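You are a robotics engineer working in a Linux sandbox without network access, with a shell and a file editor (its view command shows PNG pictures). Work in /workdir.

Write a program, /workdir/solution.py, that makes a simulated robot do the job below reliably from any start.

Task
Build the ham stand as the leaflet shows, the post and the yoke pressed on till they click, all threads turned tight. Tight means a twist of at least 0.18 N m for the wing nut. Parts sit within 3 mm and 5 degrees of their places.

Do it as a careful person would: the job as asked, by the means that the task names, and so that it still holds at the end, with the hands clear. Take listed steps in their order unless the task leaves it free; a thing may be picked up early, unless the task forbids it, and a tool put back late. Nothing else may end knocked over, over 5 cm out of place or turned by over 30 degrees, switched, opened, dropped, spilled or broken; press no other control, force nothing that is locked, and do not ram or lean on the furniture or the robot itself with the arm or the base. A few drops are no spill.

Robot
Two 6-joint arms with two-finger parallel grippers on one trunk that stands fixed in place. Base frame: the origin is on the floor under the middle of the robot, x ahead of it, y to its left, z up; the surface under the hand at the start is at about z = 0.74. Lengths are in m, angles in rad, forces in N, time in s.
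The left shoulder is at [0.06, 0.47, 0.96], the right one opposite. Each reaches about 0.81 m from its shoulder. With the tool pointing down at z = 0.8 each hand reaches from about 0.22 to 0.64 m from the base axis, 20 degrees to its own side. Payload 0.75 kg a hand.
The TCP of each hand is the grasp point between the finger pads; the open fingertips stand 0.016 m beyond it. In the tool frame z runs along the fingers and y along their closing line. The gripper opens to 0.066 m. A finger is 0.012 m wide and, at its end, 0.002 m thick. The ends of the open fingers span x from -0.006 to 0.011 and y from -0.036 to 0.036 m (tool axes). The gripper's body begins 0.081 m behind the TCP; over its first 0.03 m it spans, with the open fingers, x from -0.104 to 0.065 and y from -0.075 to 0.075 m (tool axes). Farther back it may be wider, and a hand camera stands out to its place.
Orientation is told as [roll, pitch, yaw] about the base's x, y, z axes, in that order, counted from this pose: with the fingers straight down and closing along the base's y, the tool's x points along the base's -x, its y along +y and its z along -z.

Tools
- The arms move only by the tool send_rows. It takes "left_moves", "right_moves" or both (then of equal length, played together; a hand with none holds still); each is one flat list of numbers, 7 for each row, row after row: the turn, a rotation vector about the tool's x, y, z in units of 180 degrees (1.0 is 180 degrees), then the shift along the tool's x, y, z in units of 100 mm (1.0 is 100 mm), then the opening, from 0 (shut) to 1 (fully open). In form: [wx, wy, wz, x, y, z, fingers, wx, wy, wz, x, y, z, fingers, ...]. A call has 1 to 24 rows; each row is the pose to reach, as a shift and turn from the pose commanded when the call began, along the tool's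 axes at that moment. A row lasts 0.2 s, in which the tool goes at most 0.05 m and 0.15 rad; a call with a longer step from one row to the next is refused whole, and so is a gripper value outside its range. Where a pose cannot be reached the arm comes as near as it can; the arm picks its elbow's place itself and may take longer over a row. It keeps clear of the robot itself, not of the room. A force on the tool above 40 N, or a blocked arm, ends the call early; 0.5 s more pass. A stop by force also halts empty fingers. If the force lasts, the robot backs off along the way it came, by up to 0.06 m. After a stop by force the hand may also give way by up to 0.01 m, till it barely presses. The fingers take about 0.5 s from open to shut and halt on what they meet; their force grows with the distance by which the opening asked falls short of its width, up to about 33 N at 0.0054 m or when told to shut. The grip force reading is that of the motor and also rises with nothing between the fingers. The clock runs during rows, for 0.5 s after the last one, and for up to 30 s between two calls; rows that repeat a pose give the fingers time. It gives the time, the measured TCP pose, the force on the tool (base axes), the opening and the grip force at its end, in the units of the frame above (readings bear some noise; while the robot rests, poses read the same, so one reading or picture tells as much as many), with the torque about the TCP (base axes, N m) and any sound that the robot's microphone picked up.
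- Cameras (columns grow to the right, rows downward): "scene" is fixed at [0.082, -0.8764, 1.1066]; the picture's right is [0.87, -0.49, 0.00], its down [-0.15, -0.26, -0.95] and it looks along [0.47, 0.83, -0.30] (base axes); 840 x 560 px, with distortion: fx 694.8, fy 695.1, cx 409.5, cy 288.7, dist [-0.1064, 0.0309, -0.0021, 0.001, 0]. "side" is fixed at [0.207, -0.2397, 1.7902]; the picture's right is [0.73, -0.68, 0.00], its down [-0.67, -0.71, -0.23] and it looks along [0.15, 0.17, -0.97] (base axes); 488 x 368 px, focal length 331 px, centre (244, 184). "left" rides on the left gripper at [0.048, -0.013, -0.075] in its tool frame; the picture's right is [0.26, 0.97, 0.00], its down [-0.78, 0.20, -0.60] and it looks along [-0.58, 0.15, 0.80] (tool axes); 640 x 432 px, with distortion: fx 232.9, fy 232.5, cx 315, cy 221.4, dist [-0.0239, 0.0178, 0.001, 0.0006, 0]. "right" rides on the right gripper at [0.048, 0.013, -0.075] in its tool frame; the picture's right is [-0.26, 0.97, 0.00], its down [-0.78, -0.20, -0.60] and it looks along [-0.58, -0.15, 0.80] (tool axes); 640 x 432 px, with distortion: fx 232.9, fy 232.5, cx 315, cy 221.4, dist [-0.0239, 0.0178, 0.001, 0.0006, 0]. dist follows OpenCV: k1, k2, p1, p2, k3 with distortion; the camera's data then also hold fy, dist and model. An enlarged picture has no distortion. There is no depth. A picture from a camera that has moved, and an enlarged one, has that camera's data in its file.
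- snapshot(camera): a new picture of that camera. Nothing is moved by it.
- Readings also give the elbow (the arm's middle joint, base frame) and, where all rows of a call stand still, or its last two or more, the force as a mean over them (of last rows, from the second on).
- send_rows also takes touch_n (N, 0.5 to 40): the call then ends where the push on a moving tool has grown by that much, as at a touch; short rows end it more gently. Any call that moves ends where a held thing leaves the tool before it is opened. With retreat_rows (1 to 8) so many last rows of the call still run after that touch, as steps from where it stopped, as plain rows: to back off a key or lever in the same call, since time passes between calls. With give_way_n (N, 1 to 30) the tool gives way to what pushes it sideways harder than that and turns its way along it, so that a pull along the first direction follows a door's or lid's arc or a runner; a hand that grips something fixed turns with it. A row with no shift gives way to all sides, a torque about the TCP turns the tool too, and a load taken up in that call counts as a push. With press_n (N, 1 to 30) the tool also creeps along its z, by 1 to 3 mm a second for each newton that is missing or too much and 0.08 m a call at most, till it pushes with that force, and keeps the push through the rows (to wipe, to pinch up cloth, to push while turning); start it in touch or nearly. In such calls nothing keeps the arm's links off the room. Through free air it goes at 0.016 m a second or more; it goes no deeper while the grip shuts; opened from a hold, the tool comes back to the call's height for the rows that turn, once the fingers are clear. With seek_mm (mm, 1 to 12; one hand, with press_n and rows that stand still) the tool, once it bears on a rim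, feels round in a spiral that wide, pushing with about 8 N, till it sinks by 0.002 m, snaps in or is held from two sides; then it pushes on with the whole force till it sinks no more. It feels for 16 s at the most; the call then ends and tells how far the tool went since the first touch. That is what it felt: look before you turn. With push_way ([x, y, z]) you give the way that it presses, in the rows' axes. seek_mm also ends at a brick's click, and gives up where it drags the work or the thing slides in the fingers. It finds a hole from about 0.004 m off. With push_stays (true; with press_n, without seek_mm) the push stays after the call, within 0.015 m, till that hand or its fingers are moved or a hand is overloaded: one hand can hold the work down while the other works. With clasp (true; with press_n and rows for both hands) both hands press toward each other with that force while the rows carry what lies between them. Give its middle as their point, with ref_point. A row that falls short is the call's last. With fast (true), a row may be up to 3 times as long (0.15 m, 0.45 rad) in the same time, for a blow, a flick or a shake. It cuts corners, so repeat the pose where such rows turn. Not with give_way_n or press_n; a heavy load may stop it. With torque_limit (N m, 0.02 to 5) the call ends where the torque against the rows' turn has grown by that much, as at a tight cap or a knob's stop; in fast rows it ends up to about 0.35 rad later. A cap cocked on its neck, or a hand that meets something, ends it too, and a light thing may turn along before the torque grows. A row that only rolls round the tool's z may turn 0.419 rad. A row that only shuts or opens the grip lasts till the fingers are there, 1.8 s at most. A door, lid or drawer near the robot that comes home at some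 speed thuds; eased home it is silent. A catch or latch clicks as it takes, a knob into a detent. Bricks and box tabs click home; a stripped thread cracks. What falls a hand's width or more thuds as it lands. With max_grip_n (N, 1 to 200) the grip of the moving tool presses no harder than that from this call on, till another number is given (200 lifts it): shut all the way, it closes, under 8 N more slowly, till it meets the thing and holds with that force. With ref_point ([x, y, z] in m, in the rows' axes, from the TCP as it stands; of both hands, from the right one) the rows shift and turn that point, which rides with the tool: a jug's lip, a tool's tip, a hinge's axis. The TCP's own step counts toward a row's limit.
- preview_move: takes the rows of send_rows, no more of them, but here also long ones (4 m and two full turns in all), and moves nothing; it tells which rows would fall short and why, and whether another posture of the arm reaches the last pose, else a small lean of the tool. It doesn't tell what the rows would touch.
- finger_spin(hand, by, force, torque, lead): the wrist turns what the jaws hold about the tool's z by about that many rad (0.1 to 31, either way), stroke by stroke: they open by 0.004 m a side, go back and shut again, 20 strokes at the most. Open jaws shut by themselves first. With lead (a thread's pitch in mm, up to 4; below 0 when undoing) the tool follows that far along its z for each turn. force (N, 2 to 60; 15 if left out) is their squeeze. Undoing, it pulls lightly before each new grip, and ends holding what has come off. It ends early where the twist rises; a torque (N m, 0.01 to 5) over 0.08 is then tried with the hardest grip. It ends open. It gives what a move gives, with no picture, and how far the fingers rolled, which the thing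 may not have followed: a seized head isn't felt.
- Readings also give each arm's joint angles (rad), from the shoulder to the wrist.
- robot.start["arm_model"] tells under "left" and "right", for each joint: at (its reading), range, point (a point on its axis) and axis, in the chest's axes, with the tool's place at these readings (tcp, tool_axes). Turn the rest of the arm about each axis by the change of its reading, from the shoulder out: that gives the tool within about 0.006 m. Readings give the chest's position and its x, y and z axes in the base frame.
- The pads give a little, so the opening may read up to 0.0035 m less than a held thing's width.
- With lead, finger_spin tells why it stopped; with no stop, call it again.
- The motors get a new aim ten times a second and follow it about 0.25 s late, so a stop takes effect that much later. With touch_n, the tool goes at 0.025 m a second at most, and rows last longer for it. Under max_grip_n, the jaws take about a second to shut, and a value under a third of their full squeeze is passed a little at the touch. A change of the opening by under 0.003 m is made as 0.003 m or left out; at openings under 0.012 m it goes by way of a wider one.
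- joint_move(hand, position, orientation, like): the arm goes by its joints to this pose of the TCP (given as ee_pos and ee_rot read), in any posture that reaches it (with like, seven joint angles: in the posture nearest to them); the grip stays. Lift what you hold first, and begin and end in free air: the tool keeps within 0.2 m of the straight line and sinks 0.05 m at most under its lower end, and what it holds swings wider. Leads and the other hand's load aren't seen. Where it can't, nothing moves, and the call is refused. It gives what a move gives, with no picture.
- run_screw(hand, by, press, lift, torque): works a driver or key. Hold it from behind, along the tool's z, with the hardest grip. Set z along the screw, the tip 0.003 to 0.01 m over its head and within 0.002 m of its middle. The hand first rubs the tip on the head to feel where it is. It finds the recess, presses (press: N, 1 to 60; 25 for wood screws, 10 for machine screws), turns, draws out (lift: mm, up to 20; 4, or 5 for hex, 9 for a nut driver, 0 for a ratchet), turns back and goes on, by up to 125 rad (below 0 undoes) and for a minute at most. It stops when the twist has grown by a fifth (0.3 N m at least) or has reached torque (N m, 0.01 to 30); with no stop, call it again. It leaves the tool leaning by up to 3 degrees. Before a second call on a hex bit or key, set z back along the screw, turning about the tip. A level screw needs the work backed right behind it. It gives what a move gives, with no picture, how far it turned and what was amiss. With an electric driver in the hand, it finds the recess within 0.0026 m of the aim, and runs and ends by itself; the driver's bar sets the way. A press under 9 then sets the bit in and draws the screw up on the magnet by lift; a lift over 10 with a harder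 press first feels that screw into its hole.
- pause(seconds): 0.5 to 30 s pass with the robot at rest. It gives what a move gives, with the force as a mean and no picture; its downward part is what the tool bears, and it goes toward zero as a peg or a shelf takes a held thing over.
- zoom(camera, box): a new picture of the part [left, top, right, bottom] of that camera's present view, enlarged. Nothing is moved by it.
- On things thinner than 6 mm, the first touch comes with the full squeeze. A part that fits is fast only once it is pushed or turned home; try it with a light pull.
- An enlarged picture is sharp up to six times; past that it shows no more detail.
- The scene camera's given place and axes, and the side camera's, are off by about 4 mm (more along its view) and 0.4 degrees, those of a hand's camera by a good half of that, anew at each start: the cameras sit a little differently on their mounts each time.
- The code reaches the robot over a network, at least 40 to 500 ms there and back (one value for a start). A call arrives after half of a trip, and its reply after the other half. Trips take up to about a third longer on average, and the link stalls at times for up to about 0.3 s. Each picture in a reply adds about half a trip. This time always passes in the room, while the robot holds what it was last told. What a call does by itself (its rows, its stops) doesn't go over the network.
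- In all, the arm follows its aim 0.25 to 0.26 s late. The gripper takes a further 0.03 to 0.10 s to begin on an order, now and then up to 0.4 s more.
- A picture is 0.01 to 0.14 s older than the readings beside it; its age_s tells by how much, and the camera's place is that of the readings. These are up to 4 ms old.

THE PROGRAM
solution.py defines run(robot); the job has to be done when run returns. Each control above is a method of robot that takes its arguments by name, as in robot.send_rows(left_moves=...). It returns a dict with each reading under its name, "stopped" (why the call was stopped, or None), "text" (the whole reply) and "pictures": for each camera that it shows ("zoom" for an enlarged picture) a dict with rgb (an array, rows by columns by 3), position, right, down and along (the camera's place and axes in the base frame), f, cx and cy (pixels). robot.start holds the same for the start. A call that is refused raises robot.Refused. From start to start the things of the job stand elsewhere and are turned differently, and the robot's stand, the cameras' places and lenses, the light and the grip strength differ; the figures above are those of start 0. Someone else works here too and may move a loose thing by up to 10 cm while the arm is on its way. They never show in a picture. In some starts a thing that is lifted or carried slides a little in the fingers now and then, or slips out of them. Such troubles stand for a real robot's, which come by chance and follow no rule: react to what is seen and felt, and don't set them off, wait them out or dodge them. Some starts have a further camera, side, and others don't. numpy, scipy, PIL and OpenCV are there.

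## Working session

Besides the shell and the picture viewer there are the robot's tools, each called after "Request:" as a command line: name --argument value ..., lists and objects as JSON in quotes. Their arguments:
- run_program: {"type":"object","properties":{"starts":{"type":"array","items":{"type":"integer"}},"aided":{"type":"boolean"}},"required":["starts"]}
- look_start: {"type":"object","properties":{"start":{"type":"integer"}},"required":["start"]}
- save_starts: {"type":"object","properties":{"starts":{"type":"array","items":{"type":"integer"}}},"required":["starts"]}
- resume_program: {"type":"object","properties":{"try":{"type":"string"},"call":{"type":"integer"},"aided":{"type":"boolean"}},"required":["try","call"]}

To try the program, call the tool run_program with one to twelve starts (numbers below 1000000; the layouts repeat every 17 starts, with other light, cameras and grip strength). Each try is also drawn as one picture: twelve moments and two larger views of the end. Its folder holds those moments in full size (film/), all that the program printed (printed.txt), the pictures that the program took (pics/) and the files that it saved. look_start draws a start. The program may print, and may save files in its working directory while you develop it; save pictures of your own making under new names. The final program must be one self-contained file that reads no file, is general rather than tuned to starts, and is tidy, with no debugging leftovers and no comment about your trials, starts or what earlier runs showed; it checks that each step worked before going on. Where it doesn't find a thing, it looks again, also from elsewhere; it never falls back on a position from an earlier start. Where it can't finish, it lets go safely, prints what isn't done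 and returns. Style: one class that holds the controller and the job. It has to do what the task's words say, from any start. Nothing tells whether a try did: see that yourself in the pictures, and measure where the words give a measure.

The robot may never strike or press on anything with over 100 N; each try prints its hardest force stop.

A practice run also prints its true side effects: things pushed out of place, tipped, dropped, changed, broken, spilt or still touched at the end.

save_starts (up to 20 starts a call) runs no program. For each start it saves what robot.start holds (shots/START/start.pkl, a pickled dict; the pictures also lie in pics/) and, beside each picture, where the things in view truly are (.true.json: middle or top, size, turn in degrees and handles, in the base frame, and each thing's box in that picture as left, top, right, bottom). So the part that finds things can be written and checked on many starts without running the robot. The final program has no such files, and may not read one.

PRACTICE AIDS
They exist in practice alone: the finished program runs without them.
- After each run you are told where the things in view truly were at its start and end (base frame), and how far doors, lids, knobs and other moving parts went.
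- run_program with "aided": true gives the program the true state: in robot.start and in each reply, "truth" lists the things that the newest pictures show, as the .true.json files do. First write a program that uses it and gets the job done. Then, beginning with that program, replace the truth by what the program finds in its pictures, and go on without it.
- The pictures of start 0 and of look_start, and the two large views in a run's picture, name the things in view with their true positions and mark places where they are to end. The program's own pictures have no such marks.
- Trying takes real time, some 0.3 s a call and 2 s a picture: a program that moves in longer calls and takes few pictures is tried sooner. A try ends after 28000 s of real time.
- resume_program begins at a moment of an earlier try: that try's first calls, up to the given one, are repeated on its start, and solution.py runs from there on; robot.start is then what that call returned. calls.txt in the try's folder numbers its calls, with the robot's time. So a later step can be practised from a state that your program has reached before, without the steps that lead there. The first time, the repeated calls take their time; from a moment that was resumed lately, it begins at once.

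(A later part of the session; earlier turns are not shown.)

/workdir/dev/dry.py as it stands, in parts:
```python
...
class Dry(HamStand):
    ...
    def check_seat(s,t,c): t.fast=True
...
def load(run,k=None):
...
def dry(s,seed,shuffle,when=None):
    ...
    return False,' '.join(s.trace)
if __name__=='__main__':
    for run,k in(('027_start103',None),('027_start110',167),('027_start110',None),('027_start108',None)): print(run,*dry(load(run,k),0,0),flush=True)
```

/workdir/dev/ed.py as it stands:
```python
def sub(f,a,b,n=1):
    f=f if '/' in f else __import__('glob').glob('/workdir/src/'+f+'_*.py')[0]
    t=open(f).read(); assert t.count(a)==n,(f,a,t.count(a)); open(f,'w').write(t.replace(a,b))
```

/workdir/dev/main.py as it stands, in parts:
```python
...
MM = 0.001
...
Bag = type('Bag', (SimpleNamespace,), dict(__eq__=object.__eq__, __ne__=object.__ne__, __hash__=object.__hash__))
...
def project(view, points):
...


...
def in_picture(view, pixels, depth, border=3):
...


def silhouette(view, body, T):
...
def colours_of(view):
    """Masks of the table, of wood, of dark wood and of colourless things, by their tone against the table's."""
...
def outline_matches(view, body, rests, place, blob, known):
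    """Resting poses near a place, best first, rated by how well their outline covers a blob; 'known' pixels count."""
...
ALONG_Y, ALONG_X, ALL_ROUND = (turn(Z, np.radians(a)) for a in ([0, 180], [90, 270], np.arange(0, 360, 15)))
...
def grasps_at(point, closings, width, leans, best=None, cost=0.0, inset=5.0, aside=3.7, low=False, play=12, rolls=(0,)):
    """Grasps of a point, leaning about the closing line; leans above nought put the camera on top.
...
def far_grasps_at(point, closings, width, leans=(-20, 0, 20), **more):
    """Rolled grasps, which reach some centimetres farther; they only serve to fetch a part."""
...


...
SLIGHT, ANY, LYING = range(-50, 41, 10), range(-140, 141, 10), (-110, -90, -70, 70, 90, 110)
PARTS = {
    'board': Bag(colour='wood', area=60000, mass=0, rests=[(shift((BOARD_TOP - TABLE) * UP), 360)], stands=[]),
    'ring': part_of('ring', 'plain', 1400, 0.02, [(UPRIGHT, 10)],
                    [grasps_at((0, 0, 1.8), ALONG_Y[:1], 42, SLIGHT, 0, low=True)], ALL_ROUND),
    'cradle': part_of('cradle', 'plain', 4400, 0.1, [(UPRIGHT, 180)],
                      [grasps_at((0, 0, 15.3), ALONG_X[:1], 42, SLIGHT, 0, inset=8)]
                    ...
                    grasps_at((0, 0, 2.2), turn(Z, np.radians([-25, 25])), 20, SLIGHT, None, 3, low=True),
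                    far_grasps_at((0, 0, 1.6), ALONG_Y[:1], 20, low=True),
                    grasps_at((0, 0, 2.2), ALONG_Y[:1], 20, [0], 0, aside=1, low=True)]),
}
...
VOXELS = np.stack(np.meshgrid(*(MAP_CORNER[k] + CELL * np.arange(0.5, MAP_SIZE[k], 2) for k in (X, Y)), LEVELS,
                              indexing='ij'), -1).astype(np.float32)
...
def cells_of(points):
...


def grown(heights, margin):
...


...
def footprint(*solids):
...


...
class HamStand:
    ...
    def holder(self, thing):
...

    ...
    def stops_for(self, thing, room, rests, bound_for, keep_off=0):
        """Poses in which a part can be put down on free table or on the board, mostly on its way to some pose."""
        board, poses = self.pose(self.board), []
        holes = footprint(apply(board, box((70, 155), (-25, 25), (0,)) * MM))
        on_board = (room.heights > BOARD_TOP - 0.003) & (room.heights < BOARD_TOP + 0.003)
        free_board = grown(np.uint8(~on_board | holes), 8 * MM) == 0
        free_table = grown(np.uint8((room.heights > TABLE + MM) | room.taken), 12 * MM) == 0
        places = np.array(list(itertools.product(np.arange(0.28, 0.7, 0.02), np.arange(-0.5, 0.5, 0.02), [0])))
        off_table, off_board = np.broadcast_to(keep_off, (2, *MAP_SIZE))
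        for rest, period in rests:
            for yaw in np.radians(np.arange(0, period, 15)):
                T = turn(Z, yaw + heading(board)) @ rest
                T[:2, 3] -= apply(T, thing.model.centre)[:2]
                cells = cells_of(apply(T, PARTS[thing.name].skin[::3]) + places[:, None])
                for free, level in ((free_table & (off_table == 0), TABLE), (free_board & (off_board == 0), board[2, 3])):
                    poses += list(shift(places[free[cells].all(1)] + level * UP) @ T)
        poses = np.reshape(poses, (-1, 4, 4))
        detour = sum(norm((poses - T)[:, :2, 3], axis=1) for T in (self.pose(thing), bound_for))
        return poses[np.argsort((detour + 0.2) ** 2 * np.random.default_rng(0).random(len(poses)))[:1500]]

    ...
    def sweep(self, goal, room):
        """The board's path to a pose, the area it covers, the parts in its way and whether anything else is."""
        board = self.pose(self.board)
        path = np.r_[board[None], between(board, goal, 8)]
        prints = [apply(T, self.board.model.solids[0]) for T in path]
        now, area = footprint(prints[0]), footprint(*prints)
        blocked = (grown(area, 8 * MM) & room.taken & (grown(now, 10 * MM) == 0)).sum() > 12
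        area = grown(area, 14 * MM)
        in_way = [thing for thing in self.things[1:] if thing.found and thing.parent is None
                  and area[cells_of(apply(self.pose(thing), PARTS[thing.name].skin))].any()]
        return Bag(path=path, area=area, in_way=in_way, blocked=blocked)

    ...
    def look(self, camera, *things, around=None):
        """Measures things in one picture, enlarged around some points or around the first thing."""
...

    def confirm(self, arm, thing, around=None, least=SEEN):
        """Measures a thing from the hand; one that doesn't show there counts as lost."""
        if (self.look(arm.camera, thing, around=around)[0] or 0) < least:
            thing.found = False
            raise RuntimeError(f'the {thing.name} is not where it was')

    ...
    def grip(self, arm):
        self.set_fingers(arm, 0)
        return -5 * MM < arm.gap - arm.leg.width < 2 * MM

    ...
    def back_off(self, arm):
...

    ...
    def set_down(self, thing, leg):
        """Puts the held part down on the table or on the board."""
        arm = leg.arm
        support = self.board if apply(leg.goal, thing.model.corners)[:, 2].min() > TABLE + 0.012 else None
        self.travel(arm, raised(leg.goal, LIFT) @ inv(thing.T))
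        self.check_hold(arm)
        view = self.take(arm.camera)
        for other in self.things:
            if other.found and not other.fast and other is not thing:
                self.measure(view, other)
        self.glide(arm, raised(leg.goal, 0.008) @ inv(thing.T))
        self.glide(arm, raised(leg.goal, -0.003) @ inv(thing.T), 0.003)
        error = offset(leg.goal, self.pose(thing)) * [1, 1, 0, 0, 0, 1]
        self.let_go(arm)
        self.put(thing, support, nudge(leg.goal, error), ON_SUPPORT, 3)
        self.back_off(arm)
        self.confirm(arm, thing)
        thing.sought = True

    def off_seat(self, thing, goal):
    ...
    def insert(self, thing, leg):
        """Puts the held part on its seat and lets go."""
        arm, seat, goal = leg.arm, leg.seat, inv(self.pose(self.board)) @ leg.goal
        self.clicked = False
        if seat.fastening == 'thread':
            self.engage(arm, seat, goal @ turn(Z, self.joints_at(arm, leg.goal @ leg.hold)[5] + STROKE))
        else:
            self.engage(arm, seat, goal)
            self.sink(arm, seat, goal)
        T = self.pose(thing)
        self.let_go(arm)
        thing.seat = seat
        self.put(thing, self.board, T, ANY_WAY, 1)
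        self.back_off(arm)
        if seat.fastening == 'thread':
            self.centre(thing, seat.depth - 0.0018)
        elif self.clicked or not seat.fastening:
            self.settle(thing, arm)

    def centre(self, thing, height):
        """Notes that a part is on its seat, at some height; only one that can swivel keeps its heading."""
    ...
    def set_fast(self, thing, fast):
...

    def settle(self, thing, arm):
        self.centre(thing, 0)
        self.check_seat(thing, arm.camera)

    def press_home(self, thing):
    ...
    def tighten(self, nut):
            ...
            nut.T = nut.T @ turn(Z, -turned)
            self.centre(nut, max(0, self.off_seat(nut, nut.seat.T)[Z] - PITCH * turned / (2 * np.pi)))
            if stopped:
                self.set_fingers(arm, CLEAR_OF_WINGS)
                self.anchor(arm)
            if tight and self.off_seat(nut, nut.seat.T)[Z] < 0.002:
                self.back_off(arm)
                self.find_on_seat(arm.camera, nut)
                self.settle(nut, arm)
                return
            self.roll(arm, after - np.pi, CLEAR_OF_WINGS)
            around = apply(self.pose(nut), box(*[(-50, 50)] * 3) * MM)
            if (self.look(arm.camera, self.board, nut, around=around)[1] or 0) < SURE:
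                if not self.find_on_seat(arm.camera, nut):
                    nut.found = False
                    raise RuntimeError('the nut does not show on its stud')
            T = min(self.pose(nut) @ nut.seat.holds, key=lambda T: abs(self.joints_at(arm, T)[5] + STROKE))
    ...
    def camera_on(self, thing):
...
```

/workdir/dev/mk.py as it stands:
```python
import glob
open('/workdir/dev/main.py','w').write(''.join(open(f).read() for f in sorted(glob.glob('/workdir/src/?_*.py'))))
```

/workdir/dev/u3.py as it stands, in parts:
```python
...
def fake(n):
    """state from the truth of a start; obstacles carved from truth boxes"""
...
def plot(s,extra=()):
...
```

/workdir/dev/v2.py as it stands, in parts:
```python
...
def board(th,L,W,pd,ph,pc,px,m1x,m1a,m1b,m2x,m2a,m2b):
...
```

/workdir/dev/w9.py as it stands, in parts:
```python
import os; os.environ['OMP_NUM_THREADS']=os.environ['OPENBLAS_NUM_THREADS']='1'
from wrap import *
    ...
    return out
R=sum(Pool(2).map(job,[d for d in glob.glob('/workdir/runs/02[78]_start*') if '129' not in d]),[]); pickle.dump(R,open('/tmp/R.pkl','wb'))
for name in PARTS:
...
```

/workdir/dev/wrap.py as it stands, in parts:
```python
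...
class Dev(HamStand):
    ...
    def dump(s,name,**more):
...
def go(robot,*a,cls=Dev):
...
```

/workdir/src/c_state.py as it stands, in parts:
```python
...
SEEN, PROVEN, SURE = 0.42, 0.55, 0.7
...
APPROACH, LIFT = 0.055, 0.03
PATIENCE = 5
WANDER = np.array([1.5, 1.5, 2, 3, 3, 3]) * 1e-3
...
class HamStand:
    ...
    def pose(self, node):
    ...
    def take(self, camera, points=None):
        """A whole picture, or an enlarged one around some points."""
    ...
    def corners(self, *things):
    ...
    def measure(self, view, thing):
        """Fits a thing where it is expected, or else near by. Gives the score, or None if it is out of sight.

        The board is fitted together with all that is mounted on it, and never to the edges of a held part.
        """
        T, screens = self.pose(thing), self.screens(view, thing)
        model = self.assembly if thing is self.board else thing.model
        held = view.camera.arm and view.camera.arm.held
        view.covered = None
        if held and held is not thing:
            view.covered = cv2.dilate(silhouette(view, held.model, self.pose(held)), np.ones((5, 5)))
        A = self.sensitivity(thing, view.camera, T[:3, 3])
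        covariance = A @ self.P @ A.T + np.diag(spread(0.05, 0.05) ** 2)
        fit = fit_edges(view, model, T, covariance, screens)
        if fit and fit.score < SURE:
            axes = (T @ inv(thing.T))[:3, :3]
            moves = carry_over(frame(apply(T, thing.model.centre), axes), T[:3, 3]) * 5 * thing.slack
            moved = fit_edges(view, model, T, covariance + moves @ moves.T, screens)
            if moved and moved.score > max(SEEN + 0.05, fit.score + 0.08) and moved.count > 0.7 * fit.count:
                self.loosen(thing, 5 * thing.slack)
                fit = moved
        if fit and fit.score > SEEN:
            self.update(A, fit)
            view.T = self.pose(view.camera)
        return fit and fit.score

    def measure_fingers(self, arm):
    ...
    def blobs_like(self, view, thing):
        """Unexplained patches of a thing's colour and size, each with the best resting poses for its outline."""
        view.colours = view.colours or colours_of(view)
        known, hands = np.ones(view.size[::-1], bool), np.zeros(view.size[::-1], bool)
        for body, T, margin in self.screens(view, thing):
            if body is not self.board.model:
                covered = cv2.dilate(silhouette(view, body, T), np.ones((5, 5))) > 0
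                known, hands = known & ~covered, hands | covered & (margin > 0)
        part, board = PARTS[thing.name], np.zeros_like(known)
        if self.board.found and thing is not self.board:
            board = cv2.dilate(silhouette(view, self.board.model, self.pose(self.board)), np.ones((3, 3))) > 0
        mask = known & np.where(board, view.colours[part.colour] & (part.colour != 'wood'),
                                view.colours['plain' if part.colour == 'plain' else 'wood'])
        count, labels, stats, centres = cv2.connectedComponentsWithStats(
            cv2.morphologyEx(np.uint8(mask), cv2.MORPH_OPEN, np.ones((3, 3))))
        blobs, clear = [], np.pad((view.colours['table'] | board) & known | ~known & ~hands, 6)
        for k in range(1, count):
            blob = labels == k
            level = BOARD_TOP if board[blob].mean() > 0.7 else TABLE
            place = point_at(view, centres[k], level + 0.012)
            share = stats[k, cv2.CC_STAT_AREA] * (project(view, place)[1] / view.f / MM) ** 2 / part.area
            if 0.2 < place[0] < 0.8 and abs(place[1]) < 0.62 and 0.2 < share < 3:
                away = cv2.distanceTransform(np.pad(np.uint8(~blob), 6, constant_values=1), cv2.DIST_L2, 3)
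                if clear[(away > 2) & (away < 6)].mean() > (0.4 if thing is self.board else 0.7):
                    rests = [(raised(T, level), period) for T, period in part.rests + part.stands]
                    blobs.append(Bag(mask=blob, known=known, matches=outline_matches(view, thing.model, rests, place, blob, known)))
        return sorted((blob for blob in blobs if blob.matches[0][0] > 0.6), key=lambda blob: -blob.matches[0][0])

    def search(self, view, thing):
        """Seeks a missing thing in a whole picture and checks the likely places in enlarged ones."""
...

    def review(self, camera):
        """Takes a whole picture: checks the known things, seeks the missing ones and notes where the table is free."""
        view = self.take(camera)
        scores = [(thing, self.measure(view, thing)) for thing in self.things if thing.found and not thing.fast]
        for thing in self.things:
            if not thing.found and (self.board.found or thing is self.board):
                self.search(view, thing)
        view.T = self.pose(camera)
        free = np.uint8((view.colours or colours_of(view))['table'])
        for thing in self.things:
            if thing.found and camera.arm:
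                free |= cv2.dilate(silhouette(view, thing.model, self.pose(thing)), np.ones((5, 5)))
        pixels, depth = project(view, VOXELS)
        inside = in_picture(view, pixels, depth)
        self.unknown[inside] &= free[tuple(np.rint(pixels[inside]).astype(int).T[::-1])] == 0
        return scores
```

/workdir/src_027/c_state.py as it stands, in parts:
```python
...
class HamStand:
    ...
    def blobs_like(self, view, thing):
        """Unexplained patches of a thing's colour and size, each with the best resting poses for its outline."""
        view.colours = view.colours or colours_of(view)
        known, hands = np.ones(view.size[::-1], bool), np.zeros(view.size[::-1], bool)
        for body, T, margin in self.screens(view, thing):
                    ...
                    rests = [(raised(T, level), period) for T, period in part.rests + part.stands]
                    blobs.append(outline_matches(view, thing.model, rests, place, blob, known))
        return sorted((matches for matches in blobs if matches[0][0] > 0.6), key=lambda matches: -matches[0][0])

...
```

```bash
cd /workdir/dev; cat > e7.py <<'E'
from ed import sub
sub('c',"blobs.append(Bag(mask=blob, known=known, matches=outline_matches(view, thing.model, rests, place, blob, known)))","blobs.append(outline_matches(view, thing.model, rests, place, blob, known))")
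sub('c',"return sorted((blob for blob in blobs if blob.matches[0][0] > 0.6), key=lambda blob: -blob.matches[0][0])","return sorted((matches for matches in blobs if matches[0][0] > 0.6), key=lambda matches: -matches[0][0])")
sub('c',"""        mask = known & np.where(board, view.colours[part.colour] & (part.colour != 'wood'),
                                view.colours['plain' if part.colour == 'plain' else 'wood'])
""","""        mask = known & view.colours[part.colour] & ~(board & (part.colour == 'wood'))
""")
sub('c',"        return fit and fit.score\n","        return fit.score if fit and (fit.score > SEEN or fit.count > 40) else None\n")
s=open('../src/c_state.py').read()
a=s.index('    def review(')
s=s[:a]+'''    def review(self, camera):
        """Takes a whole picture: checks the known things, seeks the missing ones and notes where the table is free."""
        view = self.take(camera)
        for thing in self.things:
            if thing.found and not thing.seat and not self.holder(thing):
                score = self.measure(view, thing)
                thing.found = score is None or not camera.arm or score > (PROVEN if thing is self.board else SEEN)
            if not thing.found and (self.board.found or thing is self.board):
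                self.search(view, thing)
        view.T = self.pose(camera)
        pixels, depth = project(view, VOXELS)
        inside = in_picture(view, pixels, depth)
        pixels = tuple(np.rint(pixels[inside]).astype(int).T[::-1])
        free = (view.colours or colours_of(view))['table'][pixels]
        for thing in self.things:
            if thing.found and camera.arm and not self.holder(thing):
                beside = grown(footprint(self.corners(thing)), 0.04)[cells_of(VOXELS[inside])]
                free |= cv2.dilate(silhouette(view, thing.model, self.pose(thing)), np.ones((5, 5)))[pixels] & beside > 0
        self.unknown[inside] &= ~free
'''
open('../src/c_state.py','w').write(s)
sub('c',"PATIENCE = 5","PATIENCE = 7")
sub('e',"        area = grown(area, 14 * MM)\n","        area = grown(area, 14 * MM) | grown(footprint(prints[-1]), 26 * MM)\n")
sub('e',"free_board = grown(np.uint8(~on_board | holes), 8 * MM) == 0","free_board = (grown(np.uint8(~on_board | holes), 8 * MM) == 0) & (PARTS[thing.name].colour != 'wood')")
sub('b',"""                    far_grasps_at((0, 0, 1.6), ALONG_Y[:1], 20, low=True),
""","""                    grasps_at((0, 0, 13), ALONG_X[:1], 39.4, SLIGHT, None, 4),
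                    far_grasps_at((0, 0, 1.6), ALONG_Y[:1], 20, low=True),
""")
sub('f',"return -5 * MM < arm.gap - arm.leg.width < 2 * MM","return abs(arm.gap - arm.leg.width) < 5 * MM")
sub('f',"""one that doesn't show there counts as lost.\"\"\"
        if (self.look(arm.camera, thing, around=around)[0] or 0) < least:
""","""one that doesn't show there counts as lost, unless it is on its seat.\"\"\"
        scores = self.look(arm.camera, thing, *[self.board] * bool(thing.seat), around=around)
        if max(score or 0 for score in scores) < least:
""")
sub('f',"""        elif self.clicked or not seat.fastening:
            self.settle(thing, arm)
""","""        elif self.clicked or not seat.fastening:
            self.settle(thing, arm.camera)
""")
sub('f',"""    def settle(self, thing, arm):
        self.centre(thing, 0)
        self.check_seat(thing, arm.camera)
""","""    def settle(self, thing, camera):
        \"\"\"Notes that a part is home, on the strength of its click or else of a look.\"\"\"
        self.centre(thing, 0)
        if self.clicked and thing.seat.fastening == 'click':
            self.set_fast(thing, True)
        else:
            self.check_seat(thing, camera)
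""")
sub('f',"""        self.back_off(arm)
        self.settle(thing, arm)

    def twist""","""        self.back_off(arm)
        self.settle(thing, arm.camera if self.clicked else self.camera_on(thing))

    def twist""")
sub('f',"self.settle(nut, arm)","self.settle(nut, arm.camera)")
E
python3 e7.py; python3 mk.py; cat > w5.py <<'E'
import os; os.environ['OMP_NUM_THREADS']=os.environ['OPENBLAS_NUM_THREADS']='1'
from dry import *
from multiprocessing import Pool
RUNS={int(d[-3:])%17:d.split('/')[-1] for d in sorted(glob.glob('/workdir/runs/02[78]_start*')) if '129' not in d}
def base(n): return load(RUNS[n]) if n in RUNS else fake(n)
def job(a):
    n,seed,sh,when=a; s=base(n)
    try: ok,tr=dry(s,seed,sh,when)
    except Exception: ok,tr=False,traceback.format_exc()
    if not ok:
        pickle.dump((s.first,plot(s)),open('/tmp/fail_%d_%d.pkl'%(n,seed),'wb')); Dev.dump(s,'/tmp/failstate_%d_%d.pkl'%(n,seed))
    return a,ok,tr
if __name__=='__main__':
    jobs=eval(sys.argv[1])
    for a,ok,tr in Pool(2).imap(job,jobs): print(a,'ok' if ok else 'FAIL',tr.replace('nutL nutR* tightR','N').replace('ringL* cradleL*','RC'),flush=True)
E
nohup python3 w5.py "[(n,100+k*17+n,0.04*(k>0),1+(n*7+k*5)%13) for k in range(5) for n in range(17)]" > /tmp/dry1.txt 2>&1 &
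sleep 5; cat > ../solution.py <<'E'
import sys; sys.path.insert(0,'/workdir/dev')
import wrap
def run(robot): wrap.go(robot,'028_start134',186)
E
```

```text
(no output)
```

Request:
resume_program --try "028_start134" --call 186

```text
start 134: the program ran to its end; ended at 958 s after 343 calls; force stops 1, the hardest at 52 N; side effects: none; picture: runs/029_start134/film.png
truly, at the start (base frame, m): ham stand board middle [0.552, 0.035, 0.764], turned -88.0 degrees; glide ring middle [0.476, 0.466, 0.744], turned 39.0 degrees; swivel cradle middle [0.597, 0.358, 0.76], turned -146.0 degrees; wooden brace middle [0.33, 0.138, 0.749], turned -113.0 degrees; clamp bar middle [0.573, -0.243, 0.747], turned 128.0 degrees; wooden post middle [0.386, -0.018, 0.754], turned -77.0 degrees; hoof yoke middle [0.371, -0.219, 0.756], turned 82.0 degrees; wing nut middle [0.501, 0.305, 0.751], turned -83.0 degrees; wing nut middle [0.337, 0.286, 0.751], turned 163.0 degrees
truly, at the end (base frame, m): ham stand board middle [0.483, 0.075, 0.764], turned -112.0 degrees; glide ring middle [0.517, 0.158, 0.772], turned -67.0 degrees; swivel cradle middle [0.517, 0.159, 0.797], turned 68.0 degrees; wooden brace middle [0.447, -0.015, 0.798], turned -112.0 degrees; clamp bar middle [0.431, -0.054, 0.965], turned 68.0 degrees; wooden post middle [0.43, -0.055, 0.836], turned -113.0 degrees; hoof yoke middle [0.43, -0.055, 0.944], turned -112.0 degrees; wing nut middle [0.323, 0.023, 0.751], turned 67.0 degrees; wing nut middle [0.391, -0.039, 0.984], turned 169.0 degrees; sealing ring middle [0.375, -0.39, 0.76], turned 90.0 degrees; handle knob middle [0.365, -0.52, 0.749], turned 90.0 degrees; star disc middle [0.46, -0.39, 0.761], turned 90.0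 degrees; disc board middle [0.46, -0.39, 0.749], turned -90.0 degrees; folded blue t-shirt middle [0.4, 0.625, 0.771], turned -89.0 degrees; ribbon disc middle [0.545, -0.39, 0.761], turned 90.0 degrees; folded white t-shirt middle [0.41, 0.629, 0.75], turned -91.0 degrees
Mishap: the yoke is not where it was
Mishap: the nut is not where it was
Mishap: the nut is not where it was
Mishap: a move was stopped: stopped in row 20 (right hand): the force on the tool passed its limit at 52 N (the readings are from after the stop); the commanded pose is now the measured one
Mishap: the nut is not where it was
Mishap: there is no way to move the nut
Not done: nut
```

```bash
cd /workdir; ls runs | tail -5; grep -c . /tmp/dry1.txt; grep FAIL /tmp/dry1.txt | cut -c1-250; wc -l src/*.py
```

```text
028_start131
028_start132
028_start133
028_start134
029_start134
60
(15, 115, 0.0, 2) FAIL postL MOVED braceL slide RC postL* braceL braceL braceL* yokeR* barR* N nutL nutR* !the right arm finds no free way(mount>carry>pick>pick>reach>travel>way_to) nutR* !the right arm finds no free way(mount>carry>pick>pick>reach>t
  472 src/a_geometry.py
  178 src/b_parts.py
  304 src/c_state.py
  126 src/d_motion.py
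  256 src/e_plan.py
  312 src/f_handle.py
  181 src/g_job.py
 1829 total
```

```bash
cd /workdir; ls runs/029*/ | head -80; grep TROUBLE runs/029*/log.txt; cat runs/029*/printed.txt | tail -30
```

```text
calls.txt
film
film.png
log.txt
moves.pkl
pics
printed.txt
snap189.pkl
snap191.pkl
snap193.pkl
snap195.pkl
snap204.pkl
snap206.pkl
snap208.pkl
snap211.pkl
snap213.pkl
snap214.pkl
snap220.pkl
snap223.pkl
snap225.pkl
snap227.pkl
snap230.pkl
snap233.pkl
snap234.pkl
snap240.pkl
snap243.pkl
snap245.pkl
snap247.pkl
snap250.pkl
snap253.pkl
snap254.pkl
snap255.pkl
snap257.pkl
snap259.pkl
snap261.pkl
snap263.pkl
snap265.pkl
snap267.pkl
snap270.pkl
snap272.pkl
snap274.pkl
snap277.pkl
snap280.pkl
snap284.pkl
snap287.pkl
snap290.pkl
snap293.pkl
snap294.pkl
snap297.pkl
snap299.pkl
snap301.pkl
snap303.pkl
snap306.pkl
snap307.pkl
snap309.pkl
snap310.pkl
snap316.pkl
snap318.pkl
snap320.pkl
snap322.pkl
snap325.pkl
snap328.pkl
snap329.pkl
snap330.pkl
snap332.pkl
snap334.pkl
snap336.pkl
snap339.pkl
snap342.pkl
snap345.pkl
snap351.pkl
snap353.pkl
snap355.pkl
snap357.pkl
snap360.pkl
snap362.pkl
snap363.pkl
snap364.pkl
snap366.pkl
snap368.pkl
[287 506s r260] TROUBLE the yoke is not where it was [('step', 1793), ('mount', 1734), ('carry', 1699), ('pick', 1406), ('reach', 1374), ('confirm', 1360)]
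[380 664s r505] TROUBLE the nut is not where it was [('step', 1793), ('mount', 1734), ('carry', 1699), ('pick', 1406), ('reach', 1374), ('confirm', 1360)]
[489 883s r880] TROUBLE the nut is not where it was [('step', 1793), ('mount', 1734), ('carry', 1699), ('pick', 1406), ('reach', 1374), ('confirm', 1360)]
[515 933s r943] TROUBLE a move was stopped: stopped in row 20 (right hand): the force on the tool passed its limit at 52 N (the readings are from after the stop); the commanded pose is now the measured one [('step', 1793), ('mount', 1734), ('carry', 1699), ('pick', 1406), ('reach', 1373), ('travel', 1024), ('follow', 1020)]
[519 939s r955] TROUBLE the nut is not where it was [('step', 1793), ('mount', 1734), ('carry', 1699), ('pick', 1406), ('reach', 1374), ('confirm', 1360)]
[526 946s r970] TROUBLE there is no way to move the nut [('step', 1793), ('mount', 1734), ('carry', 1698)]
Mishap: the yoke is not where it was
Mishap: the nut is not where it was
Mishap: the nut is not where it was
Mishap: a move was stopped: stopped in row 20 (right hand): the force on the tool passed its limit at 52 N (the readings are from after the stop); the commanded pose is now the measured one
Mishap: the nut is not where it was
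Mishap: there is no way to move the nut
Not done: nut
```

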